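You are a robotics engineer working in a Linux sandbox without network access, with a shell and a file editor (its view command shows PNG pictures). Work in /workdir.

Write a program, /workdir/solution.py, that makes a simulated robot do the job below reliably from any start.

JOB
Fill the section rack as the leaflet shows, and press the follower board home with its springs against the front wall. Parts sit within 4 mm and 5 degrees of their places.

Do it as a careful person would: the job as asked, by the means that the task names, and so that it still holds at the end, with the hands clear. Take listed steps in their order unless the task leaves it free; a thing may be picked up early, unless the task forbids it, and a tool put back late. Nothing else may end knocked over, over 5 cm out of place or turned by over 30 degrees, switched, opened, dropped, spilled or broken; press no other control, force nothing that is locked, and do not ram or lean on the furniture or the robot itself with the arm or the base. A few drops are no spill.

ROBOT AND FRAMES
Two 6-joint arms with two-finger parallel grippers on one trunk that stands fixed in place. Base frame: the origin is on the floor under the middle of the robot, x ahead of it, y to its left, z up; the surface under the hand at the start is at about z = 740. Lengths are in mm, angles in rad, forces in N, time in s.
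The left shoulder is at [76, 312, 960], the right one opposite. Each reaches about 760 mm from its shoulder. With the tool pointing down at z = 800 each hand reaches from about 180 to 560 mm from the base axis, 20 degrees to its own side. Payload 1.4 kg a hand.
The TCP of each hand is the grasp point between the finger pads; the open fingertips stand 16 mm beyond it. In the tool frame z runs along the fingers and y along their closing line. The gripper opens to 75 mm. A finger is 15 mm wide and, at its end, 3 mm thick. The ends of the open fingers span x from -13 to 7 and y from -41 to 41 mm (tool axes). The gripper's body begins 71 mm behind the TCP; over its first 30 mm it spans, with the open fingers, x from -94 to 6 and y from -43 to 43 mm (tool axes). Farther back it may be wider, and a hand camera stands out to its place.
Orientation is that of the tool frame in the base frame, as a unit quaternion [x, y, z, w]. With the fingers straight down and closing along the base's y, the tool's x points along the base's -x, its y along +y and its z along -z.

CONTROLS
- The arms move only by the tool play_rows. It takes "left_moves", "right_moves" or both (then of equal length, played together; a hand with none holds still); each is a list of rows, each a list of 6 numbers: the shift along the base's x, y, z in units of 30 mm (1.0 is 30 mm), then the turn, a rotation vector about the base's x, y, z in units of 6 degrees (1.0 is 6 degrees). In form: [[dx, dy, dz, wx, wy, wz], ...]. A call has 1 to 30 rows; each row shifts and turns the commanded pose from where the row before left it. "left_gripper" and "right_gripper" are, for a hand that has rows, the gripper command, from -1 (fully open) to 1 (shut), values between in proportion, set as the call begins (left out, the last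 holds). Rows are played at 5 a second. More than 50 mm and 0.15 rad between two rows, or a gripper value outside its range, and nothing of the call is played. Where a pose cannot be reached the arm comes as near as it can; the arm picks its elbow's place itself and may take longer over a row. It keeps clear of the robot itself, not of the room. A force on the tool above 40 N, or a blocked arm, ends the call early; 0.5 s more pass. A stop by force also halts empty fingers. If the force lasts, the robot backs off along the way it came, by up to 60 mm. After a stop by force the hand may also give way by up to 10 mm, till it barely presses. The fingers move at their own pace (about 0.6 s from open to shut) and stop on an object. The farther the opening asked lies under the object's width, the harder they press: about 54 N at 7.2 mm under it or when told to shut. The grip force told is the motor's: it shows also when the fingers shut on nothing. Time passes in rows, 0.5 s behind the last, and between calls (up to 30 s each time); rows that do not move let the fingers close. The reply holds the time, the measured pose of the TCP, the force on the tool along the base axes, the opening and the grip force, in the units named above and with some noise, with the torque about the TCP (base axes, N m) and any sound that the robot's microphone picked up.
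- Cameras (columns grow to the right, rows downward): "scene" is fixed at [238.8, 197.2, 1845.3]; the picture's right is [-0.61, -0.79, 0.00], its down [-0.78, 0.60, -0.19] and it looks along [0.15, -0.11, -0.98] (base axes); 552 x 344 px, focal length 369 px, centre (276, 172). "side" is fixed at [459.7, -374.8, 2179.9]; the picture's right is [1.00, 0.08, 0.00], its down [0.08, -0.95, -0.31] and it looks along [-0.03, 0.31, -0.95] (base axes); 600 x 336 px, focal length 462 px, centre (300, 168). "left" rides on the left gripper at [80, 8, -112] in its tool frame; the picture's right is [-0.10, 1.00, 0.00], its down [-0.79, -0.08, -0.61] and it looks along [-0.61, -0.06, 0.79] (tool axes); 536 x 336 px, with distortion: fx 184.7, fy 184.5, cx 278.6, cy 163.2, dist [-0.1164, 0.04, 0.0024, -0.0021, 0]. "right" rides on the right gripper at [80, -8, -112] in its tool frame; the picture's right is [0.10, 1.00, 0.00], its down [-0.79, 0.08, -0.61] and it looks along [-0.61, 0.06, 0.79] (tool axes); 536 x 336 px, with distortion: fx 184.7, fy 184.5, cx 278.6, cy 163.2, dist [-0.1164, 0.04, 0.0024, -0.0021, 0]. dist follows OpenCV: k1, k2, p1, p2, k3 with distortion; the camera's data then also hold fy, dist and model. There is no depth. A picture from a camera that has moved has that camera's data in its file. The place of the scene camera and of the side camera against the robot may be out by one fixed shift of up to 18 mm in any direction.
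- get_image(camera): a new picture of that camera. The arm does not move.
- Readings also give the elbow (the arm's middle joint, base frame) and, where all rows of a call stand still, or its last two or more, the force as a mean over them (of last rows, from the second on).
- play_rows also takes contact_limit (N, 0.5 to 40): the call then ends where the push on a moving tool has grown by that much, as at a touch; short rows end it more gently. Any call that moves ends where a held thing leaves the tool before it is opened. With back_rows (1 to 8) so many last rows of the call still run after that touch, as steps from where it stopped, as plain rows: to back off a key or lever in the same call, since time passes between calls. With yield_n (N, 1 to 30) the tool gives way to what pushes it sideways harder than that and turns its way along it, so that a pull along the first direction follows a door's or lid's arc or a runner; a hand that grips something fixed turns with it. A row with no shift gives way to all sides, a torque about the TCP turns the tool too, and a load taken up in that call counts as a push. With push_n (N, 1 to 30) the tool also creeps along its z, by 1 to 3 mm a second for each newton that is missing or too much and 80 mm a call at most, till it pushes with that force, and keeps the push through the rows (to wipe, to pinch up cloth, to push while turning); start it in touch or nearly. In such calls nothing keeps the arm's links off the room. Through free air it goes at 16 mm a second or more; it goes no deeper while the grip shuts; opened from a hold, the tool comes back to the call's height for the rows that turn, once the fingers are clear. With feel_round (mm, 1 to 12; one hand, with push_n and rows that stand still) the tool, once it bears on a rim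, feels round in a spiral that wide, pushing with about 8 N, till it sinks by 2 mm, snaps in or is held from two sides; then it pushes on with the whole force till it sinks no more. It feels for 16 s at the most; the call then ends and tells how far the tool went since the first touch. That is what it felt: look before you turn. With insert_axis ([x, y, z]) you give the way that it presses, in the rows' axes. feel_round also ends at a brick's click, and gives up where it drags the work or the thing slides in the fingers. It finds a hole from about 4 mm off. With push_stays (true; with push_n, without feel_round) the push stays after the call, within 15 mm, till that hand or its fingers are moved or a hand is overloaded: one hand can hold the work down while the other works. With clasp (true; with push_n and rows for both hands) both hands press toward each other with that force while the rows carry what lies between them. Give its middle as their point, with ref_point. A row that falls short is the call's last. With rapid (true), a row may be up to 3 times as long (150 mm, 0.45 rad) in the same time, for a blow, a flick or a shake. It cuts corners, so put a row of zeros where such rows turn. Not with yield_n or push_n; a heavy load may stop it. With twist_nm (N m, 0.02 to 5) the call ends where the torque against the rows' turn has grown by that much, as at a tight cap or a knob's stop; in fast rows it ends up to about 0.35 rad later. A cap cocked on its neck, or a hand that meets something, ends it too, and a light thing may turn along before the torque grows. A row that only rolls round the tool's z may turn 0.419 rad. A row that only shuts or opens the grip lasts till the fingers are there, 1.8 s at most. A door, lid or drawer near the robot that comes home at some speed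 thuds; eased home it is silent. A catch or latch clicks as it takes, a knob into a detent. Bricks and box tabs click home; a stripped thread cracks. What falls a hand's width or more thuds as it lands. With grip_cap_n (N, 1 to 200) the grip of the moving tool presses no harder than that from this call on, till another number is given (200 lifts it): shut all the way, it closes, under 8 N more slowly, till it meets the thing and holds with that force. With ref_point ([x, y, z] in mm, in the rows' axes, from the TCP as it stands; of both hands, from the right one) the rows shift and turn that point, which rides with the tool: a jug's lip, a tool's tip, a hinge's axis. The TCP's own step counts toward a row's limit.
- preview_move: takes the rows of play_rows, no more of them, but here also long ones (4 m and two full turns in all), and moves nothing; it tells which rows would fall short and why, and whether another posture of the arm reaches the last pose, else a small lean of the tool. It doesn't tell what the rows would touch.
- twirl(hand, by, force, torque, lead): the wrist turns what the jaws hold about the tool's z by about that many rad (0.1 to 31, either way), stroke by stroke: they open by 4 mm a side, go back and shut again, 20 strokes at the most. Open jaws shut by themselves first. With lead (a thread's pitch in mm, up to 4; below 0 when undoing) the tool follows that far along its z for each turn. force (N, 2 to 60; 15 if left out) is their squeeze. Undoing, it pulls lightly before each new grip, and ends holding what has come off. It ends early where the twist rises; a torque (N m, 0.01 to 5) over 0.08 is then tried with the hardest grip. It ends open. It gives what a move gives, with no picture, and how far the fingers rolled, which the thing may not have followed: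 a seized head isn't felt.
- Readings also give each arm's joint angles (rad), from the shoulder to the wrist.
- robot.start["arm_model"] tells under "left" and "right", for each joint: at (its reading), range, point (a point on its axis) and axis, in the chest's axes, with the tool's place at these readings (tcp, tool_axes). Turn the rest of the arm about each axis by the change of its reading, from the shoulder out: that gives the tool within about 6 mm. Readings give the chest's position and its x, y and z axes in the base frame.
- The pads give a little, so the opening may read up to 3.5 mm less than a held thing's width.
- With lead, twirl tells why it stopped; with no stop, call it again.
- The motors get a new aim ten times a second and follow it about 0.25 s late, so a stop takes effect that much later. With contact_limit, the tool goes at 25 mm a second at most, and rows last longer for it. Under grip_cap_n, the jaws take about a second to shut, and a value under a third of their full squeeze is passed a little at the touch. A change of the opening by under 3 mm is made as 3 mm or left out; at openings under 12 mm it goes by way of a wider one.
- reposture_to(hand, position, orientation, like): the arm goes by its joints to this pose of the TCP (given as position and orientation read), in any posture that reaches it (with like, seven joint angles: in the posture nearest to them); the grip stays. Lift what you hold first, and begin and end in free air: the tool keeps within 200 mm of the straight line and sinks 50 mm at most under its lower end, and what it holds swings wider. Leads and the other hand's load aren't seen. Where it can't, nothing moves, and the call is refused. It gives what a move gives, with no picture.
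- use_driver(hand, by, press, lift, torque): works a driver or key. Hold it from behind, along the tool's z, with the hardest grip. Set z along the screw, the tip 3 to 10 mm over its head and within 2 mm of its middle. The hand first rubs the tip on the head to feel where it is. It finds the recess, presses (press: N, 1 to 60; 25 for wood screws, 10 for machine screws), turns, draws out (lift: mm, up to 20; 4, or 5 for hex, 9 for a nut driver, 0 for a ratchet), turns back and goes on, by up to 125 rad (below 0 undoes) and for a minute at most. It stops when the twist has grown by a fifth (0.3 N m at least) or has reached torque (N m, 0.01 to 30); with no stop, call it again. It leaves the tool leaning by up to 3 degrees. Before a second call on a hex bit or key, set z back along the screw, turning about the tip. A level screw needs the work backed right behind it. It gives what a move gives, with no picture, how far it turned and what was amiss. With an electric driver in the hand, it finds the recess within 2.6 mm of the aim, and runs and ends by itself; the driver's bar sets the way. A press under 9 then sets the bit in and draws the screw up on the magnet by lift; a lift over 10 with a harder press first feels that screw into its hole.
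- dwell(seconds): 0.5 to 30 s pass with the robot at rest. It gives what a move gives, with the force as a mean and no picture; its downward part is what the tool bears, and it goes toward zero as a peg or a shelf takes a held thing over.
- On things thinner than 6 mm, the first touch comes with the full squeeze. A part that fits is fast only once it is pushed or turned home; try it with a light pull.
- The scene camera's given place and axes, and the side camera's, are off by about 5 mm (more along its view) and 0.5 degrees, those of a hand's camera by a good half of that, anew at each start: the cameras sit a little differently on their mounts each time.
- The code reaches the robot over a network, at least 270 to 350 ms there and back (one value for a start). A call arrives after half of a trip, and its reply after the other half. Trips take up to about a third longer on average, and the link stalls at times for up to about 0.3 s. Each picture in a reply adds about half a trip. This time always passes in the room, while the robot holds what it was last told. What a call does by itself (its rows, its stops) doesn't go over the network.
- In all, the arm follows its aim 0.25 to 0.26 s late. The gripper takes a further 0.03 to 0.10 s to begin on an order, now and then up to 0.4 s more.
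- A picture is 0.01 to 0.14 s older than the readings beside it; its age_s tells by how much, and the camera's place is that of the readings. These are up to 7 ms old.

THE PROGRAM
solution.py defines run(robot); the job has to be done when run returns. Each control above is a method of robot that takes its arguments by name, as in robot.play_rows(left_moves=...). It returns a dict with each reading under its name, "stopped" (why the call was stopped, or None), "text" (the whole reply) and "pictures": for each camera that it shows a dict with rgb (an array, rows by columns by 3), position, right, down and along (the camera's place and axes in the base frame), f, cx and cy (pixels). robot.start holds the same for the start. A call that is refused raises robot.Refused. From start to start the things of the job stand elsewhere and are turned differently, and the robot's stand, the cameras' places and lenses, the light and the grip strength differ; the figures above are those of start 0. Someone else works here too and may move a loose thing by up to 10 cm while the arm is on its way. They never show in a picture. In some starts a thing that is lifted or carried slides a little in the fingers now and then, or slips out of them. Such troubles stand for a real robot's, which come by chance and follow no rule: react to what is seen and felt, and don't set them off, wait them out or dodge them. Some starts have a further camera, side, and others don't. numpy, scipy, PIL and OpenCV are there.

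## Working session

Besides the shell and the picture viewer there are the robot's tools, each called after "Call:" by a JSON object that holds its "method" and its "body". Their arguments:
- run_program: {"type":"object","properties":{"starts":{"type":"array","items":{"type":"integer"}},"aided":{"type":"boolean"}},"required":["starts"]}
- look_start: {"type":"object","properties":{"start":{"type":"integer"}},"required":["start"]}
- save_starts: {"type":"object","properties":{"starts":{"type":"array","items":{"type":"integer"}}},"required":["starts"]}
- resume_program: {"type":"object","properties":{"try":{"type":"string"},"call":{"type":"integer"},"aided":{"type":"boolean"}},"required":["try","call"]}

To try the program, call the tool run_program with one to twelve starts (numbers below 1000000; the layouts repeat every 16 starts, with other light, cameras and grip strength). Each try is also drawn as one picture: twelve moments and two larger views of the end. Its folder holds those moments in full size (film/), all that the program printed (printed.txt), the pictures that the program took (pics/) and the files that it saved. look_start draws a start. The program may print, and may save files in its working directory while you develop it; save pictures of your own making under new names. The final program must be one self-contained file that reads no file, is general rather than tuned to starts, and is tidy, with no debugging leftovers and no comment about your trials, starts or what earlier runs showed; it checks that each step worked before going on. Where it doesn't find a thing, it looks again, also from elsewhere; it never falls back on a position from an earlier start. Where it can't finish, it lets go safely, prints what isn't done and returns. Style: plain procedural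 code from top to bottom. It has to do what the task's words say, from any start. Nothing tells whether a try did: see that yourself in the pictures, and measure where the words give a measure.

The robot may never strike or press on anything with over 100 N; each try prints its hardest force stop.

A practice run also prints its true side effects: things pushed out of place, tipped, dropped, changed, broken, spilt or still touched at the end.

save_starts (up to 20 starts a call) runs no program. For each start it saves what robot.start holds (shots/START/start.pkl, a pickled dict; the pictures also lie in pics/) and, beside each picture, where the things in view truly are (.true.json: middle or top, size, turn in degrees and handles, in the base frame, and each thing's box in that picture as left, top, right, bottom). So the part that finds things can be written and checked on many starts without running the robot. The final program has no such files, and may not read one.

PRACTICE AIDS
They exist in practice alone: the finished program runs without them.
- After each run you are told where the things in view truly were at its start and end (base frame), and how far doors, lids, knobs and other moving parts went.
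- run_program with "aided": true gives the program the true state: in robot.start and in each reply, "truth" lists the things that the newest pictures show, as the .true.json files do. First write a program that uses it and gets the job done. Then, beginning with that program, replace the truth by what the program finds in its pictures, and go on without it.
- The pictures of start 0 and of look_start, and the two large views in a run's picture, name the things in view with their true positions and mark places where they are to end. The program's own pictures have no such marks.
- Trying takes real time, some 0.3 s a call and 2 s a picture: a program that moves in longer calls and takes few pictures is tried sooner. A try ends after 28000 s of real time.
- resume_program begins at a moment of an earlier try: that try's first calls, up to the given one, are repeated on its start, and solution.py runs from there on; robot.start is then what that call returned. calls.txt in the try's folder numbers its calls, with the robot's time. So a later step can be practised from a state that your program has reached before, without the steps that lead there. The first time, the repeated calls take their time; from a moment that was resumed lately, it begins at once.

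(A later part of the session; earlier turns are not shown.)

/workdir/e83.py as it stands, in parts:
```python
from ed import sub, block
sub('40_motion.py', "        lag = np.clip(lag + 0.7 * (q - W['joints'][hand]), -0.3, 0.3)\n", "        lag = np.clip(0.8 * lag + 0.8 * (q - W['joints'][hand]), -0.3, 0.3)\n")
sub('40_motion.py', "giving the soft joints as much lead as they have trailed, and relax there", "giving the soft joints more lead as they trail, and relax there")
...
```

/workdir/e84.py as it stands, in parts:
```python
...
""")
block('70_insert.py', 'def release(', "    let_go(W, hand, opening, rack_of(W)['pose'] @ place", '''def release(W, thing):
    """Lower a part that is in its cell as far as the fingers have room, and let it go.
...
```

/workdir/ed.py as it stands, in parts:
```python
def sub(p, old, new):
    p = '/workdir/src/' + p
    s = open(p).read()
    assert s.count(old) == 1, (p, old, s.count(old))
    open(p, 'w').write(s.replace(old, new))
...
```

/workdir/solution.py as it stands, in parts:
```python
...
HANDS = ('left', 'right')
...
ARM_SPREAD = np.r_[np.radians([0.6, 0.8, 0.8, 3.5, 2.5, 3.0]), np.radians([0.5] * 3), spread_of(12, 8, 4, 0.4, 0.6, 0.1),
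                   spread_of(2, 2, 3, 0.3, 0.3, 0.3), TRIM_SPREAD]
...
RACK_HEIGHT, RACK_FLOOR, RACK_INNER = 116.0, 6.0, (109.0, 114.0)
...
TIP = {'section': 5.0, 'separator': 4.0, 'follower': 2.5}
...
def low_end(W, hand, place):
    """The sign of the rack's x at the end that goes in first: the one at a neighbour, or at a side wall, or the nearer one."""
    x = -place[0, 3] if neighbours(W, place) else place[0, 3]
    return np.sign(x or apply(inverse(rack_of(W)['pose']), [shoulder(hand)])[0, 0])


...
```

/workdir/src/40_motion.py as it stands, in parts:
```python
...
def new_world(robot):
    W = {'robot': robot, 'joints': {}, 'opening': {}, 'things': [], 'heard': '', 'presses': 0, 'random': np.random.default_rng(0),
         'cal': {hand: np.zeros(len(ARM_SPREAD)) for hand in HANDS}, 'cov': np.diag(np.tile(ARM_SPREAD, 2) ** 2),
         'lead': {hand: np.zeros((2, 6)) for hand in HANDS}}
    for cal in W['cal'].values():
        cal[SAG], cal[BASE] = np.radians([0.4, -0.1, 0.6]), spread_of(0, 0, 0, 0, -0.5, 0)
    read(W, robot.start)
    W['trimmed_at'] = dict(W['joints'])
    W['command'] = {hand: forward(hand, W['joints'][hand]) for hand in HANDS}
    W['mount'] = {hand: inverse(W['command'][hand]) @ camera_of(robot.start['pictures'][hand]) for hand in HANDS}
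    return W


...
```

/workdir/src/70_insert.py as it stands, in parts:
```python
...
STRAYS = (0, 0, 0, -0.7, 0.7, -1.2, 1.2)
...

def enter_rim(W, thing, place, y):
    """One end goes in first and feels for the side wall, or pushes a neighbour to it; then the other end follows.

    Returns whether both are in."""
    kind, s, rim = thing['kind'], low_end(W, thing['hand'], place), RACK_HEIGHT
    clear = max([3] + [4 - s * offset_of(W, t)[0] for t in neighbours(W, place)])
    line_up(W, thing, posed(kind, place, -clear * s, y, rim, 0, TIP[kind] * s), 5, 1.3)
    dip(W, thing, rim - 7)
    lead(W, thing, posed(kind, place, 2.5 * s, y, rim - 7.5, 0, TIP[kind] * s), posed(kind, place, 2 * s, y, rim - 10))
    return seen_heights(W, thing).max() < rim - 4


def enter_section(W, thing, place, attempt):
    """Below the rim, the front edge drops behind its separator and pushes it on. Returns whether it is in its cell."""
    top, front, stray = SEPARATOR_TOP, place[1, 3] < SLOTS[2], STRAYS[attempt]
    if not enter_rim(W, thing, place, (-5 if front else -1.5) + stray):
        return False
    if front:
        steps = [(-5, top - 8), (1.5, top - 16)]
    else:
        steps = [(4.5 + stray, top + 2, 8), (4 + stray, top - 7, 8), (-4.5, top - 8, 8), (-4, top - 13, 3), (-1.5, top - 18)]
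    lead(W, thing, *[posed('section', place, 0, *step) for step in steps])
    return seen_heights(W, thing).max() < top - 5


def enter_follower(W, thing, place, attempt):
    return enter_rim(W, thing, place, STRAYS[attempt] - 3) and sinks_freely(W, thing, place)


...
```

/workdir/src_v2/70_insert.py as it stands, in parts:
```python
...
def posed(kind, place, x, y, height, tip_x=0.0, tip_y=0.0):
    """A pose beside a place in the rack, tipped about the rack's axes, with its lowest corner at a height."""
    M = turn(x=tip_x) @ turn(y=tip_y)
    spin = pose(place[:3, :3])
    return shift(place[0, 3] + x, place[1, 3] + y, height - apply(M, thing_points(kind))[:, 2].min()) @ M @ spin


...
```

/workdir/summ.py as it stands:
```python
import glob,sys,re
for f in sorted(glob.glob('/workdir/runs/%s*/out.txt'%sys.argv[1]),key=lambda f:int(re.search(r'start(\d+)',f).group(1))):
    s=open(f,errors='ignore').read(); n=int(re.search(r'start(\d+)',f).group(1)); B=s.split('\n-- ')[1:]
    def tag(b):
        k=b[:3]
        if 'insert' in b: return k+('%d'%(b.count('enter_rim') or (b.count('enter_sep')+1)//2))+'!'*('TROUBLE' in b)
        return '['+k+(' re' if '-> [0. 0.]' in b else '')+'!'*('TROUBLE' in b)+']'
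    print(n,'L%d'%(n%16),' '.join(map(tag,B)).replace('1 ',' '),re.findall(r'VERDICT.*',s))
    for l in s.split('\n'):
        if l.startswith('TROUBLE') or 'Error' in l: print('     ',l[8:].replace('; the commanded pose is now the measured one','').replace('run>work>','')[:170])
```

```bash
cd /workdir && python3 summ.py 072; grep -n -A22 -- "^-- " runs/072_start260/out.txt | awk '/enter_rim/{c++} {print}' | grep -B3 -A3 enter_rim | head -90
```

```text
257 L1 [sec] [rac] [sec] [sec] [rac] [sec!] []
      the right arm has been stopped (stopped in row 5 (right hand): the held thing left the tool) in run>move>set_down>travel>follow>play
258 L2 [sec] [rac] [rac] [rac] [rac] sep2 sep sep sec sec sec sec sec sec sec sec [sec re] fol [pus] [pus] ['VERDICT [2.7 0.  1. ] [0, 1, 0, 1, 1, 1, 1, 1, 0, 2, 3, 2]']
259 L3 [sec] [sec] [sec] [rac] [sec] [rac] [rac] [rac] [sec] [sec] [rac] [rac] sep sep sep sec sec sec sec sec sec sec [sec] sec3 [fol] [fol] fol [pus] [pus] ['VERDICT [1.9 0.  0. ] [1, 1, 1, 1, 1, 2, 1, 1, 1, 2, 2, 1]']
260 L4 [sec] [sec] [sec] [sec] [rac] [rac] [rac] [rac] sep sep3 sep sec sec sec sec sec sec sec1! [sec re] [sec] sec6 [fol] [fol] fol1 ['VERDICT [1.7 0.  1. ] [1, 1, 1, 0, 1, 0, 1, 2, 1, 2, 1, 1]']
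      the section is not where it should be in run>fill_rack>seat_parts>look
261 L5 [sec] [sec] [sec] [sec!] []
      the section is not where it should be in run>move>set_down>look
262 L6 [sec] [sec] [sec] [rac] [sec] [sec] [rac] [rac!] []
      the rack is not where it should be in run>drag>grab>look
263 L7 [sec] [sec] [rac] [rac] [sec] [sec] [rac] sep sep sep sec sec sec sec sec sec3 sec sec fol1! [pus] [pus] ['VERDICT [1.6 0.  0. ] [1, 0, 1, 1, 1, 0, 1, 1, 0, 2, 0, 1]']
      a follower does not sit at its place in run>fill_rack>seat_parts
265 L9 [sec] [sec] [sec] [rac] [sec] [rac] [rac] [sec] [sec] [sec] [sec] [rac] sep sep sep sec sec sec sec sec sec sec sec fol [pus] [pus] [pus] ['VERDICT [3. 0. 0.] [2, 1, 1, 3, 1, 3, 1, 2, 1, 1, 1, 1]']
266 L10 [sec!] []
      the right arm has been stopped (stopped in row 5 (right hand): the held thing left the tool) in run>move>set_down>travel>follow>play
268 L12 [sec] [rac] [sec] [rac] [sec] [rac] sep sep sep3 sec sec sec sec3 sec3 sec2 sec [sec] sec fol [pus] [pus] ['VERDICT [1.9 0.  1. ] [1, 1, 0, 1, 2, 2, 1, 1, 1, 2, 1, 1]']
269 L13 [sec] [sec] [rac] [sec] [rac] [rac] [rac] [rac] sep sep sep sec sec sec sec sec sec sec [sec] sec [fol] [fol] [fol] fol [pus] [pus] ['VERDICT [2.5 0.  1. ] [2, 1, 1, 2, 1, 2, 1, 1, 1, 2, 3, 1]']
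271 L15 [sec] [sec] [sec] [rac] [rac] [rac] [sec] [sec] [rac] [rac] [rac] sep sep sep sec sec sec sec sec [sec!] sec5 [sec] sec [sec] sec fol [pus] [pus] ['VERDICT [2.1 0.  0. ] [0, 1, 0, 1, 1, 1, 2, 1, 1, 2, 1, 1]']
      the fingers have missed the section in run>fill_rack>fetch>pick_up>grab
113-   58 insert    83/73 c [ 58.5  88.8 195.7] z 136.7..147.1 rot [-0.3  5.4 -0.2] T [ 58.   88.8 196. ] tilt 5 foot 137 R 461 150 139
114-   59 line_up   79/71 c [ 55.1  86.6 180.5] z 121.1..132.4 rot [-0.4  5.9 -0.1] T [ 54.3  86.9 181. ] tilt 6 foot 121 R 461 150 139
115-      lined     c [ 55.1  86.6 180.5] z 121.1..132.4 rot [-0.4  5.9 -0.1] q3 85
116-   60 enter_rim 80/70 c [ 55.6  86.4 159.7] z 105.2..106.1 rot [-0.4  0.3  0.3] T [ 54.9  86.2 160. ] tilt 0 foot 106 R 461 150 139
117-   61 enter_sec 80/74 c [ 53.7  87.3 140.7] z 86.6..86.9 rot [-0.1 -0.1  0.4] T [ 53.6  87.7 142. ] tilt 0 foot 87 R 461 150 139
118-      let go c [53.  87.7 77.6] z 23.3..23.8 rot [0.  0.3 0.4] open 43
119-   62 seat_part 84/85 c [53.3 87.1 60. ] z 5.7..6.2 rot [ 0.3 -0.1  0.1] T [54.3 86.9 60. ] tilt 0 foot 6 R 461 150 139
--
125-   65 insert    80/71 c [-47.8  87.1 188.2] z 131.3..137.4 rot [ 0.   3.2 -0.3] T [-47.1  86.2 188. ] tilt 3 foot 132 R 461 150 139
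126-   66 line_up   79/72 c [-55.   86.8 180.2] z 121.2..131.6 rot [0.1 5.5 0.1] T [-54.2  86.7 181. ] tilt 5 foot 122 R 461 150 139
127-      lined     c [-55.   86.8 180.2] z 121.2..131.6 rot [0.1 5.5 0.1] q3 73
128-   67 enter_rim 76/71 c [-52.5  87.7 160.5] z 106.0..107.1 rot [-0.3  0.4 -0. ] T [-53.4  87.4 161. ] tilt 0 foot 107 R 461 150 139
129-   68 enter_sec 79/63 c [-54.1  87.6 137.9] z 83.5..84.2 rot [ 0.2 -0.3 -0.3] T [-54.2  86.7 139. ] tilt 1 foot 84 R 461 150 139
130-      let go c [-53.9  88.3  73.7] z 19.6..19.8 rot [ 0.  -0.1  0. ] open 43
131-   69 seat_part 78/79/86 c [55.9 87.3 60. ] z 5.7..6.2 rot [ 0.5  0.  -0.1] T [55.  87.6 60. ] tilt 0 foot 6 R 461 150 139
--
137-   72 insert    80/66 c [ 55.6  35.5 199.8] z 139.0..153.4 rot [-0.5  7.4 -0.4] T [ 55.7  36.5 201. ] tilt 7 foot 140 R 461 150 139
138-   73 line_up   79/65 c [ 55.6  34.  179.4] z 119.5..131.9 rot [-0.6  6.3  0.1] T [ 55.6  35.1 180. ] tilt 6 foot 121 R 461 150 139
139-      lined     c [ 55.5  35.3 179.1] z 119.3..131.4 rot [-0.4  6.2  0.6] q3 87
140-   74 enter_rim 80/65 c [ 55.7  35.4 158.1] z 103.8..104.5 rot [ 0.2  0.3 -0.2] T [ 55.   35.9 159. ] tilt 0 foot 105 R 461 150 139
141-   75 enter_sec 79/56 c [ 53.9  35.8 139.4] z 85.2..85.6 rot [-0.1  0.2 -0.6] T [ 53.5  36.  140. ] tilt 0 foot 86 R 461 150 139
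142-      let go c [54.8 36.7 71.8] z 17.8..17.9 rot [-0.   0.1  0. ] open 49
143-   76 seat_part 80/77 c [53.3 36.2 59.9] z 5.5..6.3 rot [-0.  -0.4  0.3] T [54.3 36.6 60. ] tilt 0 foot 6 R 461 150 139
--
149-   79 insert    80/72 c [-46.9  32.8 192.1] z 132.4..144.5 rot [ 0.1  6.3 -0. ] T [-46.6  32.3 193. ] tilt 5 foot 134 R 461 150 139
150-   80 line_up   79/63 c [-54.8  37.1 178.9] z 119.7..130.6 rot [-0.5  5.6 -0.1] T [-54.1  37.8 179. ] tilt 5 foot 121 R 461 150 139
151-      lined     c [-54.2  35.8 178.8] z 119.6..130.6 rot [-0.9  5.4  0.1] q3 72
152-   81 enter_rim 78/64 c [-52.1  35.1 161.6] z 107.3..107.8 rot [-0.1  0.2  0.3] T [-52.8  34.9 163. ] tilt 0 foot 108 R 461 150 139
153-   82 enter_sec 78/65 c [-53.6  35.9 139. ] z 84.8..85.1 rot [ 0.1  0.1 -0.1] T [-53.5  35.6 139. ] tilt 1 foot 84 R 461 150 139
154-      let go c [-52.9  36.9  73.2] z 19.0..19.3 rot [ 0.  -0.2  0.1] open 49
155-   83 seat_part 75/80/79 c [56.3 36.  59.9] z 5.5..6.2 rot [-0.3 -0.2  0. ] T [55.1 37.3 60. ] tilt 0 foot 6 R 461 150 139
--
161-   86 insert    80/69 c [ 55.8 -14.6 198.3] z 137.8..151.7 rot [-0.3  7.3 -0. ] T [ 55.7 -13.8 199. ] tilt 7 foot 139 R 461 150 139
162-   87 line_up   80/58 c [ 57.  -16.9 180. ] z 120.4..132.1 rot [-0.5  6.   0.1] T [ 57.  -16.7 180. ] tilt 6 foot 121 R 461 150 139
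163-      lined     c [ 56.1 -17.  180.6] z 120.8..132.9 rot [-0.5  6.2  0.1] q3 80
164-   88 enter_rim 80/59 c [ 55.5 -14.6 160.8] z 106.3..107.3 rot [ 0.2  0.5 -0.4] T [ 55.  -14.5 163. ] tilt 0 foot 109 R 461 150 139
165-   89 enter_sec 80/64 c [ 54.  -16.1 140.9] z 86.5..87.4 rot [ 0.   0.5 -0. ] T [ 54.2 -15.1 142. ] tilt 0 foot 88 R 461 150 139
166-      let go c [ 53.8 -14.8  72.6] z 18.2..18.9 rot [-0.2  0.3 -0.3] open 49
167-   90 seat_part 80/82 c [ 52.6 -16.1  59.3] z 5.0..5.6 rot [ 0.  -0.3  0.1] T [ 54.2 -15.1  60. ] tilt 0 foot 6 R 461 150 139
--
173-   93 insert    79/62 c [-45.3 -11.4 187.6] z 130.1..137.3 rot [-0.1  3.8 -0.2] T [-44.7 -11.  188. ] tilt 3 foot 131 R 461 150 139
174-   94 line_up   81/65 c [-54.4 -17.4 178.7] z 119.6..130.3 rot [ 0.2  5.6 -0.1] T [-53.7 -17.5 179. ] tilt 5 foot 121 R 461 150 139
175-      lined     c [-54.4 -16.8 179. ] z 119.7..130.9 rot [0.5 5.7 0.2] q3 72
176-   95 enter_rim 78/59 c [-51.9 -17.5 161.2] z 106.7..107.8 rot [-0.4  0.4  0.4] T [-52.9 -16.9 161. ] tilt 0 foot 107 R 461 150 139
177-   96 enter_sec 76/65 c [-52.9 -15.6 138.5] z 84.0..85.0 rot [-0.  -0.5 -0.1] T [-54.2 -15.3 139. ] tilt 1 foot 84 R 461 150 139
178-      let go c [-52.9 -14.3  72.3] z 18.2..18.3 rot [ 0.1 -0.1 -0. ] open 49
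179-   97 seat_part 75/75/81 c [-54.3 -14.2  59.2] z 4.5..6.0 rot [-0.4 -0.6 -0.2] T [-53.4 -13.3  60. ] tilt 0 foot 6 R 461 150 139
--
185-  100 insert    76/64 c [ 63.2 -67.3 188.2] z 130.4..138.2 rot [-0.3  4.   0.7] T [ 64.8 -66.9 190. ] tilt 3 foot 133 R 461 150 139
186-  101 line_up   76/57 c [ 55.7 -71.4 180.6] z 121.4..132.5 rot [-0.4  5.7  0.1] T [ 57.4 -70.6 182. ] tilt 5 foot 123 R 461 150 139
187-      lined     c [ 55.7 -71.4 180.6] z 121.4..132.5 rot [-0.4  5.7  0.1] q3 99
188-  102 enter_rim 74/57 c [ 54.9 -71.  160.9] z 106.6..107.2 rot [-0.4  0.1  0.2] T [ 54.6 -70.4 162. ] tilt 1 foot 108 R 461 150 139
189-  103 enter_sec 77/69 c [ 54.8 -65.9 142.4] z 87.9..88.9 rot [-0.6 -0.2 -0.1] T [ 54.3 -65.5 143. ] tilt 1 foot 88 R 461 150 139
190-      let go c [ 53.  -70.2  61.1] z 4.7..10.1 rot [ 5.7  0.3 -0.2] open 49
191-TROUBLE the section is not where it should be in run>run>work>fill_rack>seat_parts>look
--
219-  116 insert    76/74 c [-46.1 -68.1 193.8] z 135.8..144.2 rot [-0.3  4.3  0.5] T [-45.2 -68.4 195. ] tilt 4 foot 137 R 461 150 139
220-  117 line_up   75/67 c [-55.5 -71.1 179. ] z 120.2..130.2 rot [-0.1  5.2  0.2] T [-56.  -71.2 180. ] tilt 5 foot 121 R 461 150 139
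221-      lined     c [-55.5 -71.1 179. ] z 120.2..130.2 rot [-0.1  5.2  0.2] q3 71
222-  118 enter_rim 75/70 c [-56.1 -74.3 169. ] z 113.4..116.5 rot [-0.6  1.4 -0.2] T [-57.  -74.7 170. ] tilt 1 foot 114 R 461 150 139
223-  119 line_up   74/76 c [-58.7 -69.5 177.1] z 118.1..128.7 rot [-0.2  5.6 -0.2] T [-58.8 -71.  178. ] tilt 5 foot 119 R 460 150 139
224-      lined     c [-56.  -70.9 178.7] z 119.7..130.0 rot [-0.7  5.1 -0.2] q3 71
225-  120 enter_rim 76/69 c [-56.3 -74.7 168.7] z 112.9..116.6 rot [-1.1  1.5  0.1] T [-57.7 -75.4 170. ] tilt 1 foot 115 R 460 150 139
226-  121 line_up   75/73 c [-56.  -71.4 180. ] z 121.2..131.4 rot [-0.2  5.3  0.4] T [-56.8 -71.9 181. ] tilt 5 foot 123 R 460 150 139
227-      lined     c [-56.  -71.4 180. ] z 121.2..131.4 rot [-0.2  5.3  0.4] q3 70
228-  122 enter_rim 74/67 c [-59.6 -75.4 168. ] z 111.7..116.4 rot [-1.1  2.  -0. ] T [-59.9 -75.9 169. ] tilt 1 foot 114 R 460 150 139
229-  123 line_up   73/74 c [-56.  -71.5 179.2] z 120.6..130.3 rot [ 0.   5.2 -0.3] T [-56.1 -72.6 180. ] tilt 5 foot 122 R 460 150 139
230-      lined     c [-56.  -71.5 179.2] z 120.6..130.3 rot [ 0.   5.2 -0.3] q3 70
231-  124 enter_rim 74/69 c [-59.1 -75.3 167.7] z 111.4..116.0 rot [-0.9  2.   0.1] T [-59.9 -75.9 169. ] tilt 2 foot 114 R 460 150 139
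232-  125 line_up   73/67 c [-56.  -70.4 176.5] z 117.5..128.1 rot [-0.4  5.5  0.1] T [-56.  -71.2 177. ] tilt 5 foot 118 R 460 150 139
233-      lined     c [-56.3 -70.3 177.2] z 118.1..128.9 rot [-0.4  5.5  0. ] q3 70
234-  126 enter_rim 74/67 c [-59.8 -74.3 168.1] z 112.1..116.2 rot [-1.2  1.6 -0. ] T [-59.8 -74.5 170. ] tilt 1 foot 114 R 460 150 139
235-  127 line_up   74/75 c [-55.8 -71.  180.1] z 121.0..131.6 rot [ 0.   5.6 -0.4] T [-56.8 -71.9 181. ] tilt 5 foot 122 R 460 150 139
236-      lined     c [-55.4 -72.9 180. ] z 120.9..131.5 rot [-0.5  5.4 -0.1] q3 70
237-  128 enter_rim 75/68 c [-53.3 -74.1 160.5] z 105.8..107.1 rot [-0.4  0.5  0.3] T [-53.5 -75.6 161. ] tilt 0 foot 107 R 460 150 139
--
242:-- follower 12 at [ 429. -211.] left cost 16.0 G [ 93.3   0.  107.3] [180. -45. 180.] -> [  0. -98.] 0 t 2129.6
243-  131 grab      66 c [-206.1  297.3   62.6] z 8.4..8.8 rot [ 0.3  0.2 40.8] T [-205.8  290.1   62. ] tilt 0 foot 8 R 460 150 139
--
254-  137 insert    66/64 c [   7.9 -101.1  190.4] z 136.3..136.5 rot [-0.2 -0.   0.7] T [   6.7 -106.8  187. ] tilt 1 foot 131 R 460 150 139
255-  138 line_up   71/64 c [  -1.5 -100.2  176.9] z 118.7..127.2 rot [-0.4  2.3  0.1] T [  -1.8 -106.2  175. ] tilt 1 foot 118 R 460 150 139
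256-      lined     c [  -1.4 -101.1  180. ] z 121.3..130.7 rot [-0.8  2.5  0.1] q3 69
257-  139 enter_rim 69/60 c [   0.2 -100.3  162.1] z 106.6..109.6 rot [0.1 0.8 0.1] T [   0.4 -105.6  159. ] tilt 1 foot 104 R 460 150 139
258-  140 sinks_fre 72/62 c [ -0.4 -97.5 142.8] z 88.5..89.0 rot [ 0.2 -0.1  0.3] T [  -0.1 -103.5  140. ] tilt 1 foot 84 R 460 150 139
259-      let go c [  0.2 -96.6  74.5] z 20.4..20.6 rot [0.1 0.  0.1] open 20
260-  141 seat_part 69/85/83/73 c [  0.4 -96.8  61.8] z 7.0..8.6 rot [-0.3 -0.4  0.1] T [   1.4 -102.2   61. ] tilt 0 foot 7 R 461 150 139
```

```bash
cd /workdir && python3 - <<'EOF'
from ed import *
sub('70_insert.py','''def enter_rim(W, thing, place, y):
    """One end goes in first and feels for the side wall, or pushes a neighbour to it; then the other end follows.

    Returns whether both are in."""
    kind, s, rim = thing['kind'], low_end(W, thing['hand'], place), RACK_HEIGHT
''','''def enter_rim(W, thing, place, y, attempt):
    """One end goes in first and feels for the side wall, or pushes a neighbour to it, further with each attempt.

    Then the other end follows. Returns whether both are in."""
    kind, s, rim = thing['kind'], low_end(W, thing['hand'], place), RACK_HEIGHT
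    x, y = (2.5 + 1.5 * min(attempt, 3)) * s, y + STRAYS[attempt]
''')
sub('70_insert.py','''posed(kind, place, 2.5 * s, y, rim - 7.5, 0, TIP[kind] * s), posed(kind, place, 2 * s, y, rim - 10))''',
'''posed(kind, place, x, y, rim - 7.5, 0, TIP[kind] * s), posed(kind, place, x - 0.5 * s, y, rim - 10))''')
sub('70_insert.py','''(-5 if front else -1.5) + stray):''','''-5 if front else -1.5, attempt):''')
sub('70_insert.py','''enter_rim(W, thing, place, STRAYS[attempt] - 3)''','''enter_rim(W, thing, place, -3, attempt)''')
sub('40_motion.py','''    W = {'robot': robot, 'joints': {}, 'opening': {}, 'things': [], 'heard': '', 'presses': 0, 'random': np.random.default_rng(0),
         'cal': {hand: np.zeros(len(ARM_SPREAD)) for hand in HANDS}, 'cov': np.diag(np.tile(ARM_SPREAD, 2) ** 2),
         'lead': {hand: np.zeros((2, 6)) for hand in HANDS}}''','''    W = {'robot': robot, 'joints': {}, 'opening': {}, 'things': [], 'heard': '', 'presses': 0,
         'cal': {hand: np.zeros(len(ARM_SPREAD)) for hand in HANDS}, 'cov': np.diag(np.tile(ARM_SPREAD, 2) ** 2),
         'lead': {hand: np.zeros((2, 6)) for hand in HANDS}, 'random': np.random.default_rng(0)}''')
EOF
./final.sh && awk 'length>128{print FILENAME": "FNR": "length}' solution.py; python3 -m pyflakes solution.py 2>/dev/null | head; cp solution.py solution_v15.py; rm -rf src_v15; cp -r src src_v15; ./build.sh
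```

```text
(no output)
```

Call:
{"method": "run_program", "body": {"starts": [272,273,274,275,276,277,278,279,280,281,282,283], "aided": false}}

```text
start 272: the program ran to its end; ended at 1952 s after 804 calls; force stops 0; side effects: none; picture: runs/076_start272/film.png
truly, at the start (base frame, mm): section rack middle [501.0, 31.0, 798.0], turned 3.0 degrees; separator middle [475.0, 439.0, 792.0], turned 0.0 degrees; separator middle [475.0, 406.0, 792.0], turned 0.0 degrees; separator middle [475.0, 371.0, 792.0], turned 0.0 degrees; comb section middle [625.0, 242.0, 794.0], turned -67.0 degrees; comb section middle [647.0, -176.0, 794.0], turned -82.0 degrees; comb section middle [508.0, 280.0, 794.0], turned -81.0 degrees; comb section middle [498.0, -173.0, 794.0], turned -80.0 degrees; comb section middle [396.0, 282.0, 794.0], turned -97.0 degrees; comb section middle [403.0, -178.0, 794.0], turned -89.0 degrees; comb section middle [299.0, 290.0, 794.0], turned -68.0 degrees; comb section middle [306.0, -75.0, 794.0], turned -100.0 degrees; sprung follower board middle [475.0, -304.0, 802.0], turned -180.0 degrees; divider middle [355.0, -848.0, 800.0], turned 0.0 degrees
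truly, at the end (base frame, mm): section rack middle [487.0, 46.0, 798.0], turned 3.0 degrees; separator middle [485.0, 57.0, 800.0], turned 3.0 degrees; separator middle [488.0, 5.0, 800.0], turned 3.0 degrees; separator middle [482.0, 109.0, 800.0], turned 3.0 degrees; comb section middle [540.0, 35.0, 800.0], turned 3.0 degrees; comb section middle [543.0, -17.0, 800.0], turned -177.0 degrees; comb section middle [535.0, 138.0, 800.0], turned -177.0 degrees; comb section middle [435.0, -24.0, 800.0], turned -177.0 degrees; comb section middle [427.0, 132.0, 800.0], turned -177.0 degrees; comb section middle [432.0, 28.0, 800.0], turned -177.0 degrees; comb section middle [430.0, 79.0, 800.0], turned -177.0 degrees; comb section middle [537.0, 86.0, 800.0], turned 3.0 degrees; sprung follower board middle [492.0, -56.0, 800.0], turned 3.0 degrees
Taking a fresh look, since the right arm has been stopped (stopped in row 6 (right hand): the held thing left the tool; the commanded pose is now the measured one).
Taking a fresh look, since the right arm has been stopped (stopped in row 9 (right hand): the held thing left the tool; the commanded pose is now the measured one).

start 273: the program ran to its end; ended at 1440 s after 619 calls; force stops 0; side effects: none; picture: runs/076_start273/film.png
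truly, at the start (base frame, mm): section rack middle [486.0, 77.0, 798.0], turned -90.0 degrees; separator middle [475.0, 489.0, 792.0], turned 0.0 degrees; separator middle [475.0, 456.0, 792.0], turned 0.0 degrees; separator middle [475.0, 421.0, 792.0], turned 0.0 degrees; comb section middle [561.0, 332.0, 794.0], turned -93.0 degrees; comb section middle [580.0, -123.0, 794.0], turned -92.0 degrees; comb section middle [476.0, 335.0, 794.0], turned -82.0 degrees; comb section middle [487.0, -129.0, 794.0], turned -88.0 degrees; comb section middle [398.0, 310.0, 794.0], turned -86.0 degrees; comb section middle [402.0, -158.0, 794.0], turned -102.0 degrees; comb section middle [329.0, 268.0, 794.0], turned -91.0 degrees; comb section middle [298.0, -12.0, 794.0], turned -75.0 degrees; sprung follower board middle [475.0, -254.0, 802.0], turned -180.0 degrees; divider middle [355.0, -798.0, 800.0], turned 0.0 degrees
truly, at the end (base frame, mm): section rack middle [473.0, 57.0, 798.0], turned -90.0 degrees; separator middle [433.0, 58.0, 800.0], turned -90.0 degrees; separator middle [484.0, 58.0, 800.0], turned -90.0 degrees; separator middle [536.0, 57.0, 800.0], turned -90.0 degrees; comb section middle [458.0, 112.0, 800.0], turned -90.0 degrees; comb section middle [406.0, 112.0, 800.0], turned -90.0 degrees; comb section middle [562.0, 3.0, 800.0], turned -90.0 degrees; comb section middle [459.0, 3.0, 800.0], turned -90.0 degrees; comb section middle [562.0, 112.0, 800.0], turned 90.0 degrees; comb section middle [406.0, 4.0, 800.0], turned -90.0 degrees; comb section middle [511.0, 112.0, 800.0], turned 90.0 degrees; comb section middle [511.0, 3.0, 800.0], turned -90.0 degrees; sprung follower board middle [371.0, 57.0, 800.0], turned -90.0 degrees

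start 274: the program ran to its end; ended at 1734 s after 713 calls; force stops 0; side effects: none; picture: runs/076_start274/film.png
truly, at the start (base frame, mm): section rack middle [481.0, 37.0, 798.0], turned -99.0 degrees; separator middle [475.0, 439.0, 792.0], turned 0.0 degrees; separator middle [475.0, 406.0, 792.0], turned 0.0 degrees; separator middle [475.0, 371.0, 792.0], turned 0.0 degrees; comb section middle [603.0, 273.0, 794.0], turned -66.0 degrees; comb section middle [621.0, -177.0, 794.0], turned -118.0 degrees; comb section middle [497.0, 266.0, 794.0], turned -93.0 degrees; comb section middle [517.0, -205.0, 794.0], turned -86.0 degrees; comb section middle [397.0, 265.0, 794.0], turned -80.0 degrees; comb section middle [443.0, -215.0, 794.0], turned -95.0 degrees; comb section middle [306.0, 277.0, 794.0], turned -79.0 degrees; comb section middle [303.0, -190.0, 794.0], turned -70.0 degrees; sprung follower board middle [475.0, -304.0, 802.0], turned -180.0 degrees
truly, at the end (base frame, mm): section rack middle [469.0, 31.0, 798.0], turned -97.0 degrees; separator middle [429.0, 35.0, 800.0], turned -97.0 degrees; separator middle [531.0, 22.0, 800.0], turned -97.0 degrees; separator middle [480.0, 29.0, 800.0], turned -97.0 degrees; comb section middle [408.0, 93.0, 800.0], turned -97.0 degrees; comb section middle [396.0, -15.0, 800.0], turned -97.0 degrees; comb section middle [513.0, 79.0, 800.0], turned 83.0 degrees; comb section middle [448.0, -22.0, 800.0], turned 83.0 degrees; comb section middle [564.0, 72.0, 800.0], turned 83.0 degrees; comb section middle [499.0, -28.0, 800.0], turned 83.0 degrees; comb section middle [461.0, 85.0, 800.0], turned 83.0 degrees; comb section middle [550.0, -35.0, 800.0], turned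 83.0 degrees; sprung follower board middle [367.0, 44.0, 800.0], turned -97.0 degrees
Taking a fresh look, since the rack is not where it should be.

start 275: the program ran to its end; ended at 1391 s after 607 calls; force stops 0; side effects: none; picture: runs/076_start275/film.png
truly, at the start (base frame, mm): section rack middle [448.0, -11.0, 798.0], turned -81.0 degrees; separator middle [425.0, 389.0, 792.0], turned 0.0 degrees; separator middle [425.0, 356.0, 792.0], turned 0.0 degrees; separator middle [425.0, 321.0, 792.0], turned 0.0 degrees; comb section middle [570.0, 219.0, 794.0], turned -69.0 degrees; comb section middle [578.0, -240.0, 794.0], turned -91.0 degrees; comb section middle [429.0, 204.0, 794.0], turned -81.0 degrees; comb section middle [455.0, -238.0, 794.0], turned -77.0 degrees; comb section middle [352.0, 227.0, 794.0], turned -92.0 degrees; comb section middle [353.0, -228.0, 794.0], turned -86.0 degrees; comb section middle [237.0, 223.0, 794.0], turned -80.0 degrees; comb section middle [254.0, -197.0, 794.0], turned 176.0 degrees; sprung follower board middle [425.0, -354.0, 802.0], turned -180.0 degrees
truly, at the end (base frame, mm): section rack middle [436.0, -2.0, 798.0], turned -82.0 degrees; separator middle [498.0, 8.0, 800.0], turned -82.0 degrees; separator middle [396.0, -8.0, 800.0], turned -82.0 degrees; separator middle [447.0, -1.0, 800.0], turned -82.0 degrees; comb section middle [379.0, -65.0, 800.0], turned -82.0 degrees; comb section middle [413.0, 49.0, 800.0], turned -81.0 degrees; comb section middle [516.0, 65.0, 800.0], turned -82.0 degrees; comb section middle [532.0, -44.0, 800.0], turned -82.0 degrees; comb section middle [465.0, 57.0, 800.0], turned 99.0 degrees; comb section middle [482.0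, -51.0, 800.0], turned 98.0 degrees; comb section middle [362.0, 42.0, 800.0], turned -81.0 degrees; comb section middle [429.0, -59.0, 800.0], turned -82.0 degrees; sprung follower board middle [335.0, -17.0, 800.0], turned -82.0 degrees

start 276: the program ran to its end; ended at 1460 s after 623 calls; force stops 0; side effects: none; picture: runs/076_start276/film.png
truly, at the start (base frame, mm): section rack middle [440.0, 129.0, 798.0], turned -89.0 degrees; separator middle [425.0, 539.0, 792.0], turned 0.0 degrees; separator middle [425.0, 506.0, 792.0], turned 0.0 degrees; separator middle [425.0, 471.0, 792.0], turned 0.0 degrees; comb section middle [542.0, 344.0, 794.0], turned 153.0 degrees; comb section middle [539.0, -92.0, 794.0], turned -103.0 degrees; comb section middle [429.0, 326.0, 794.0], turned -104.0 degrees; comb section middle [448.0, -79.0, 794.0], turned -90.0 degrees; comb section middle [346.0, 341.0, 794.0], turned -82.0 degrees; comb section middle [349.0, -112.0, 794.0], turned 108.0 degrees; comb section middle [240.0, 387.0, 794.0], turned -97.0 degrees; comb section middle [240.0, -99.0, 794.0], turned -120.0 degrees; sprung follower board middle [425.0, -204.0, 802.0], turned -180.0 degrees; leaflet middle [735.0, 229.0, 873.0], turned -96.0 degrees
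truly, at the end (base frame, mm): section rack middle [433.0, 130.0, 798.0], turned -89.0 degrees; separator middle [444.0, 130.0, 800.0], turned -89.0 degrees; separator middle [496.0, 131.0, 800.0], turned -89.0 degrees; separator middle [392.0, 130.0, 800.0], turned -89.0 degrees; comb section middle [416.0, 185.0, 800.0], turned 91.0 degrees; comb section middle [366.0, 183.0, 800.0], turned -89.0 degrees; comb section middle [521.0, 187.0, 800.0], turned 91.0 degrees; comb section middle [368.0, 74.0, 800.0], turned -89.0 degrees; comb section middle [523.0, 78.0, 800.0], turned 91.0 degrees; comb section middle [471.0, 77.0, 800.0], turned 91.0 degrees; comb section middle [469.0, 186.0, 800.0], turned 91.0 degrees; comb section middle [418.0, 76.0, 800.0], turned -89.0 degrees; sprung follower board middle [331.0, 128.0, 800.0], turned -89.0 degrees; divider middle [305.0, -748.0, 800.0], turned 0.0 degrees; mini frame middle [480.0, -743.0, 799.0], turned 0.0 degrees

start 277: the program ran to its end; ended at 1291 s after 567 calls; force stops 0; side effects: none; picture: runs/076_start277/film.png
truly, at the start (base frame, mm): section rack middle [360.0, 40.0, 798.0], turned -90.0 degrees; separator middle [375.0, 439.0, 792.0], turned 0.0 degrees; separator middle [375.0, 406.0, 792.0], turned 0.0 degrees; separator middle [375.0, 371.0, 792.0], turned 0.0 degrees; comb section middle [463.0, 286.0, 794.0], turned -93.0 degrees; comb section middle [491.0, -180.0, 794.0], turned 84.0 degrees; comb section middle [379.0, 270.0, 794.0], turned -76.0 degrees; comb section middle [394.0, -193.0, 794.0], turned -81.0 degrees; comb section middle [292.0, 239.0, 794.0], turned -96.0 degrees; comb section middle [305.0, -166.0, 794.0], turned -90.0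 degrees; comb section middle [195.0, 262.0, 794.0], turned -81.0 degrees; comb section middle [231.0, -137.0, 796.0], turned -39.0 degrees; sprung follower board middle [375.0, -304.0, 802.0], turned 180.0 degrees; leaflet middle [641.0, 161.0, 873.0], turned -98.0 degrees
truly, at the end (base frame, mm): section rack middle [360.0, 40.0, 798.0], turned -90.0 degrees; separator middle [320.0, 40.0, 800.0], turned -90.0 degrees; separator middle [371.0, 39.0, 800.0], turned -90.0 degrees; separator middle [423.0, 39.0, 800.0], turned -90.0 degrees; comb section middle [449.0, -15.0, 800.0], turned 90.0 degrees; comb section middle [345.0, -15.0, 800.0], turned 90.0 degrees; comb section middle [397.0, 95.0, 800.0], turned 90.0 degrees; comb section middle [398.0, -14.0, 800.0], turned 90.0 degrees; comb section middle [448.0, 95.0, 800.0], turned 90.0 degrees; comb section middle [295.0, -15.0, 800.0], turned -90.0 degrees; comb section middle [295.0, 95.0, 800.0], turned -90.0 degrees; comb section middle [345.0, 94.0, 800.0], turned -90.0 degrees; sprung follower board middle [258.0, 40.0, 800.0], turned -90.0 degrees; leaflet middle [641.0, 161.0, 873.0], turned -98.0 degrees

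start 278: the program ran to its end; ended at 1683 s after 729 calls; force stops 0; side effects: none; picture: runs/076_start278/film.png
truly, at the start (base frame, mm): section rack middle [401.0, 150.0, 798.0], turned -86.0 degrees; separator middle [425.0, 539.0, 792.0], turned 0.0 degrees; separator middle [425.0, 506.0, 792.0], turned 0.0 degrees; separator middle [425.0, 471.0, 792.0], turned 0.0 degrees; comb section middle [543.0, 362.0, 794.0], turned -117.0 degrees; comb section middle [551.0, -55.0, 794.0], turned 156.0 degrees; comb section middle [426.0, 354.0, 794.0], turned -92.0 degrees; comb section middle [433.0, -85.0, 794.0], turned -86.0 degrees; comb section middle [343.0, 356.0, 794.0], turned -84.0 degrees; comb section middle [340.0, -98.0, 794.0], turned -83.0 degrees; comb section middle [250.0, 402.0, 794.0], turned -91.0 degrees; comb section middle [246.0, -93.0, 794.0], turned -95.0 degrees; sprung follower board middle [425.0, -204.0, 802.0], turned -180.0 degrees; divider middle [305.0, -748.0, 800.0], turned 0.0 degrees; mini frame middle [480.0, -743.0, 799.0], turned 0.0 degrees
truly, at the end (base frame, mm): section rack middle [401.0, 150.0, 798.0], turned -86.0 degrees; separator middle [463.0, 154.0, 800.0], turned -86.0 degrees; separator middle [412.0, 150.0, 800.0], turned 94.0 degrees; separator middle [361.0, 148.0, 800.0], turned -86.0 degrees; comb section middle [390.0, 96.0, 800.0], turned 94.0 degrees; comb section middle [332.0, 200.0, 800.0], turned -86.0 degrees; comb section middle [486.0, 210.0, 800.0], turned 94.0 degrees; comb section middle [338.0, 92.0, 800.0], turned -86.0 degrees; comb section middle [492.0, 102.0, 800.0], turned 94.0 degrees; comb section middle [441.0, 99.0, 800.0], turned -86.0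 degrees; comb section middle [434.0, 207.0, 800.0], turned 94.0 degrees; comb section middle [383.0, 204.0, 800.0], turned -86.0 degrees; sprung follower board middle [299.0, 144.0, 800.0], turned -86.0 degrees; divider middle [305.0, -748.0, 800.0], turned 0.0 degrees; mini frame middle [480.0, -743.0, 799.0], turned 0.0 degrees
Taking a fresh look, since the section does not go in.

start 279: the program ran to its end; ended at 1479 s after 634 calls; force stops 0; side effects: none; picture: runs/076_start279/film.png
truly, at the start (base frame, mm): section rack middle [451.0, 54.0, 798.0], turned -93.0 degrees; separator middle [425.0, 439.0, 792.0], turned 0.0 degrees; separator middle [425.0, 406.0, 792.0], turned 0.0 degrees; separator middle [425.0, 371.0, 792.0], turned 0.0 degrees; comb section middle [500.0, 265.0, 794.0], turned -90.0 degrees; comb section middle [576.0, -165.0, 794.0], turned -76.0 degrees; comb section middle [433.0, 280.0, 794.0], turned -91.0 degrees; comb section middle [442.0, -201.0, 794.0], turned -73.0 degrees; comb section middle [342.0, 266.0, 794.0], turned -85.0 degrees; comb section middle [347.0, -158.0, 794.0], turned -84.0 degrees; comb section middle [233.0, 233.0, 794.0], turned -76.0 degrees; comb section middle [232.0, -74.0, 794.0], turned -86.0 degrees; sprung follower board middle [425.0, -304.0, 802.0], turned -180.0 degrees
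truly, at the end (base frame, mm): section rack middle [441.0, 55.0, 798.0], turned -93.0 degrees; separator middle [400.0, 57.0, 800.0], turned -93.0 degrees; separator middle [503.0, 51.0, 800.0], turned -93.0 degrees; separator middle [452.0, 54.0, 800.0], turned -93.0 degrees; comb section middle [476.0, -1.0, 800.0], turned -93.0 degrees; comb section middle [378.0, 112.0, 800.0], turned -93.0 degrees; comb section middle [532.0, 105.0, 800.0], turned 87.0 degrees; comb section middle [372.0, 3.0, 800.0], turned 87.0 degrees; comb section middle [527.0, -4.0, 800.0], turned 87.0 degrees; comb section middle [423.0, 2.0, 800.0], turned -93.0 degrees; comb section middle [481.0, 108.0, 800.0], turned 87.0 degrees; comb section middle [428.0, 110.0, 800.0], turned -93.0 degrees; sprung follower board middle [339.0, 60.0, 800.0], turned -93.0 degrees

start 280: the program ran to its end; ended at 1491 s after 673 calls; force stops 0; side effects: none; picture: runs/076_start280/film.png
truly, at the start (base frame, mm): section rack middle [406.0, -9.0, 798.0], turned 169.0 degrees; separator middle [425.0, 389.0, 792.0], turned 0.0 degrees; separator middle [425.0, 356.0, 792.0], turned 0.0 degrees; separator middle [425.0, 321.0, 792.0], turned 0.0 degrees; comb section middle [510.0, 227.0, 794.0], turned -92.0 degrees; comb section middle [545.0, -252.0, 794.0], turned -93.0 degrees; comb section middle [434.0, 207.0, 794.0], turned -91.0 degrees; comb section middle [470.0, -265.0, 794.0], turned -98.0 degrees; comb section middle [360.0, 224.0, 794.0], turned -83.0 degrees; comb section middle [347.0, -263.0, 794.0], turned -85.0 degrees; comb section middle [249.0, 242.0, 794.0], turned 25.0 degrees; comb section middle [223.0, -244.0, 794.0], turned -91.0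 degrees; sprung follower board middle [425.0, -354.0, 802.0], turned -180.0 degrees
truly, at the end (base frame, mm): section rack middle [398.0, -19.0, 798.0], turned 169.0 degrees; separator middle [385.0, -80.0, 800.0], turned -11.0 degrees; separator middle [396.0, -30.0, 800.0], turned -11.0 degrees; separator middle [405.0, 21.0, 800.0], turned -11.0 degrees; comb section middle [453.0, -15.0, 800.0], turned -11.0 degrees; comb section middle [337.0, -44.0, 800.0], turned -11.0 degrees; comb section middle [443.0, -66.0, 800.0], turned -11.0 degrees; comb section middle [327.0, -95.0, 800.0], turned -11.0 degrees; comb section middle [347.0, 7.0, 800.0], turned -11.0 degrees; comb section middle [434.0, -117.0, 800.0], turned -11.0 degrees; comb section middle [357.0, 56.0, 800.0], turned -11.0 degrees; comb section middle [463.0, 35.0, 800.0], turned -11.0 degrees; sprung follower board middle [418.0, 81.0, 800.0], turned 169.0 degrees

start 281: the program ran to its end; ended at 1451 s after 622 calls; force stops 0; side effects: none; picture: runs/076_start281/film.png
truly, at the start (base frame, mm): section rack middle [506.0, 78.0, 798.0], turned -96.0 degrees; separator middle [475.0, 489.0, 792.0], turned 0.0 degrees; separator middle [475.0, 456.0, 792.0], turned 0.0 degrees; separator middle [475.0, 421.0, 792.0], turned 0.0 degrees; comb section middle [556.0, 321.0, 794.0], turned -88.0 degrees; comb section middle [561.0, -131.0, 794.0], turned -85.0 degrees; comb section middle [480.0, 304.0, 794.0], turned -93.0 degrees; comb section middle [480.0, -126.0, 794.0], turned -90.0 degrees; comb section middle [404.0, 326.0, 794.0], turned -93.0 degrees; comb section middle [398.0, -145.0, 794.0], turned -94.0 degrees; comb section middle [291.0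, 330.0, 794.0], turned -118.0 degrees; comb section middle [283.0, -72.0, 794.0], turned -108.0 degrees; sprung follower board middle [475.0, -254.0, 802.0], turned -180.0 degrees
truly, at the end (base frame, mm): section rack middle [491.0, 99.0, 798.0], turned -95.0 degrees; separator middle [451.0, 103.0, 800.0], turned -95.0 degrees; separator middle [502.0, 97.0, 800.0], turned -95.0 degrees; separator middle [554.0, 93.0, 800.0], turned -95.0 degrees; comb section middle [481.0, 155.0, 800.0], turned -95.0 degrees; comb section middle [430.0, 159.0, 800.0], turned -95.0 degrees; comb section middle [574.0, 37.0, 800.0], turned -95.0 degrees; comb section middle [471.0, 46.0, 800.0], turned -96.0 degrees; comb section middle [585.0, 145.0, 800.0], turned 84.0 degrees; comb section middle [419.0, 50.0, 800.0], turned -96.0 degrees; comb section middle [534.0, 150.0, 800.0], turned -95.0 degrees; comb section middle [523.0, 42.0, 800.0], turned -95.0 degrees; sprung follower board middle [389.0, 108.0, 800.0], turned -96.0 degrees

start 282: the program ran to its end; ended at 1360 s after 577 calls; force stops 0; side effects: none; picture: runs/076_start282/film.png
truly, at the start (base frame, mm): section rack middle [441.0, -26.0, 798.0], turned -86.0 degrees; separator middle [475.0, 389.0, 792.0], turned 0.0 degrees; separator middle [475.0, 356.0, 792.0], turned 0.0 degrees; separator middle [475.0, 321.0, 792.0], turned 0.0 degrees; comb section middle [564.0, 188.0, 794.0], turned -90.0 degrees; comb section middle [568.0, -246.0, 794.0], turned -94.0 degrees; comb section middle [475.0, 210.0, 794.0], turned -87.0 degrees; comb section middle [492.0, -231.0, 794.0], turned -86.0 degrees; comb section middle [394.0, 215.0, 794.0], turned 87.0 degrees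; comb section middle [402.0, -255.0, 794.0], turned -100.0 degrees; comb section middle [310.0, 223.0, 794.0], turned -90.0 degrees; comb section middle [311.0, -272.0, 794.0], turned -94.0 degrees; sprung follower board middle [475.0, -354.0, 802.0], turned -180.0 degrees
truly, at the end (base frame, mm): section rack middle [426.0, -23.0, 798.0], turned -86.0 degrees; separator middle [438.0, -23.0, 800.0], turned -86.0 degrees; separator middle [489.0, -19.0, 800.0], turned -86.0 degrees; separator middle [386.0, -26.0, 800.0], turned -86.0 degrees; comb section middle [357.0, 27.0, 800.0], turned 94.0 degrees; comb section middle [365.0, -81.0, 800.0], turned -86.0 degrees; comb section middle [511.0, 38.0, 800.0], turned -86.0 degrees; comb section middle [416.0, -77.0, 800.0], turned -86.0 degrees; comb section middle [460.0, 33.0, 800.0], turned -86.0 degrees; comb section middle [519.0, -71.0, 800.0], turned 94.0 degrees; comb section middle [408.0, 31.0, 800.0], turned 94.0 degrees; comb section middle [468.0, -74.0, 800.0], turned 94.0 degrees; sprung follower board middle [325.0, -30.0, 800.0], turned -86.0 degrees

start 283: the program ran to its end; ended at 1535 s after 630 calls; force stops 0; side effects: none; picture: runs/076_start283/film.png
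truly, at the start (base frame, mm): section rack middle [453.0, 82.0, 798.0], turned -88.0 degrees; separator middle [425.0, 489.0, 792.0], turned 0.0 degrees; separator middle [425.0, 456.0, 792.0], turned 0.0 degrees; separator middle [425.0, 421.0, 792.0], turned 0.0 degrees; comb section middle [541.0, 314.0, 794.0], turned -123.0 degrees; comb section middle [595.0, -128.0, 794.0], turned -175.0 degrees; comb section middle [442.0, 322.0, 794.0], turned -86.0 degrees; comb section middle [444.0, -163.0, 794.0], turned -58.0 degrees; comb section middle [346.0, 289.0, 794.0], turned -86.0 degrees; comb section middle [348.0, -118.0, 794.0], turned -82.0 degrees; comb section middle [245.0, 196.0, 794.0], turned -74.0 degrees; comb section middle [215.0, -8.0, 794.0], turned -90.0 degrees; sprung follower board middle [425.0, -254.0, 802.0], turned -180.0 degrees
truly, at the end (base frame, mm): section rack middle [446.0, 84.0, 798.0], turned -89.0 degrees; separator middle [406.0, 82.0, 800.0], turned -89.0 degrees; separator middle [457.0, 83.0, 800.0], turned -89.0 degrees; separator middle [509.0, 85.0, 800.0], turned -89.0 degrees; comb section middle [483.0, 139.0, 800.0], turned 91.0 degrees; comb section middle [379.0, 136.0, 800.0], turned -89.0 degrees; comb section middle [536.0, 32.0, 800.0], turned 91.0 degrees; comb section middle [381.0, 27.0, 800.0], turned 91.0 degrees; comb section middle [534.0, 140.0, 800.0], turned 91.0 degrees; comb section middle [432.0, 30.0, 800.0], turned -89.0 degrees; comb section middle [431.0, 138.0, 800.0], turned 91.0 degrees; comb section middle [485.0, 30.0, 800.0], turned -89.0 degrees; sprung follower board middle [344.0, 82.0, 800.0], turned -89.0 degrees
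```

```bash
cd /workdir && python3 summ.py 076; grep -h PRESS runs/076_start*/out.txt; ls runs/076_start272 | head -30
```

```text
272 L0 [sec] [rac] sep sep sep sec sec sec2 sec sec sec [sec!] sec [sec!] sec [fol] fol [pus] [pus] []
      the right arm has been stopped (stopped in row 6 (right hand): the held thing left the tool) in fill_rack>fetch>pick_up>lift>go_through>follow>play
      the right arm has been stopped (stopped in row 9 (right hand): the held thing left the tool) in fill_rack>fetch>pick_up>move>set_down>follow>play
273 L1 [sec] [rac] sep sep sep sec sec sec sec sec sec sec sec fol [pus] []
274 L2 [rac] sep0! rac sep sep sec sec sec sec sec2 sec sec sec fol [pus] [pus] []
      the rack is not where it should be in fill_rack>insert>look
275 L3 [rac] sep sep sep sec sec sec sec sec sec sec sec fol [pus] []
276 L4 [rac] sep sep sep sec sec2 sec sec sec sec2 sec sec fol [pus] []
277 L5 sep sep sep sec sec sec sec sec sec sec [sec] sec fol1 []
278 L6 sep sep sep sec7 sec sec sec sec sec sec sec [sec] sec fol1 []
279 L7 [rac] [rac] sep sep sep3 sec sec sec sec sec sec sec sec fol [pus] []
280 L8 [rac] sep sep sep sec sec sec3 sec sec sec sec sec fol [pus] [pus] []
281 L9 [rac] sep sep sep3 sec sec sec sec sec sec sec sec fol [pus] []
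282 L10 [rac] sep sep sep sec sec sec sec sec sec sec sec fol [pus] []
283 L11 [sec] [sec] [rac] sep sep sep sec sec sec sec sec sec sec sec fol [pus] []
      PRESS 0 0/1 0/1 4/0 5/2 7/1 9/4 11/3 11/5 16/5 -2/3 snap
      PRESS 0 -0/1 -0/1 0/1 0/1 -0/1 5/2 8/2 10/2 11/1 0/2 snap
      PRESS 0 -1/2 -0/2 4/1 7/1 9/3 13/2 14/1 16/1 -1/1 snap
      PRESS 0 -1/0 0/1 5/0 7/0 12/2 13/1 -0/1 snap
      PRESS 0 0/1 1/4 0/0 0/1 0/1 0/3 0/1 0/3 3/1 7/3 9/2 11/2 12/1 -0/3 snap
      PRESS 0 -1/0 -1/1 6/1 7/2 9/2 13/3 15/2 -0/1 snap
      PRESS 0 0/1 -0/1 -1/1 0/1 6/1 6/1 8/4 11/4 11/2 13/5 -1/3 snap
      PRESS 0 -0/1 -0/2 -0/0 4/4 7/2 9/3 11/1 12/2 -1/3 snap
      PRESS 0 0/1 -1/1 -2/3 -0/2 -1/3 0/2 -0/2 -1/4 0/1 -0/1 1/3 2/3 2/1 8/1 9/2 12/1 11/3 1/1 snap
      PRESS 0 0/0 1/2 -1/2 0/1 0/1 1/3 0/1 3/1 6/2 9/3 11/1 11/3 12/3 -1/2 snap
      PRESS 0 -0/1 -1/1 1/1 2/0 6/1 9/2 12/1 0/0 snap
      PRESS 0 0/1 0/0 0/2 0/0 0/1 1/1 1/1 3/2 6/1 9/2 11/1 13/3 -1/1 snap
calls.txt
film
film.png
look_001.pkl
look_002.pkl
look_003.pkl
look_004.pkl
look_005.pkl
look_006.pkl
look_007.pkl
look_008.pkl
look_009.pkl
look_010.pkl
look_011.pkl
look_012.pkl
look_013.pkl
look_014.pkl
look_015.pkl
look_016.pkl
look_017.pkl
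look_018.pkl
look_019.pkl
look_020.pkl
look_021.pkl
look_022.pkl
look_023.pkl
look_024.pkl
look_025.pkl
look_026.pkl
look_027.pkl
```

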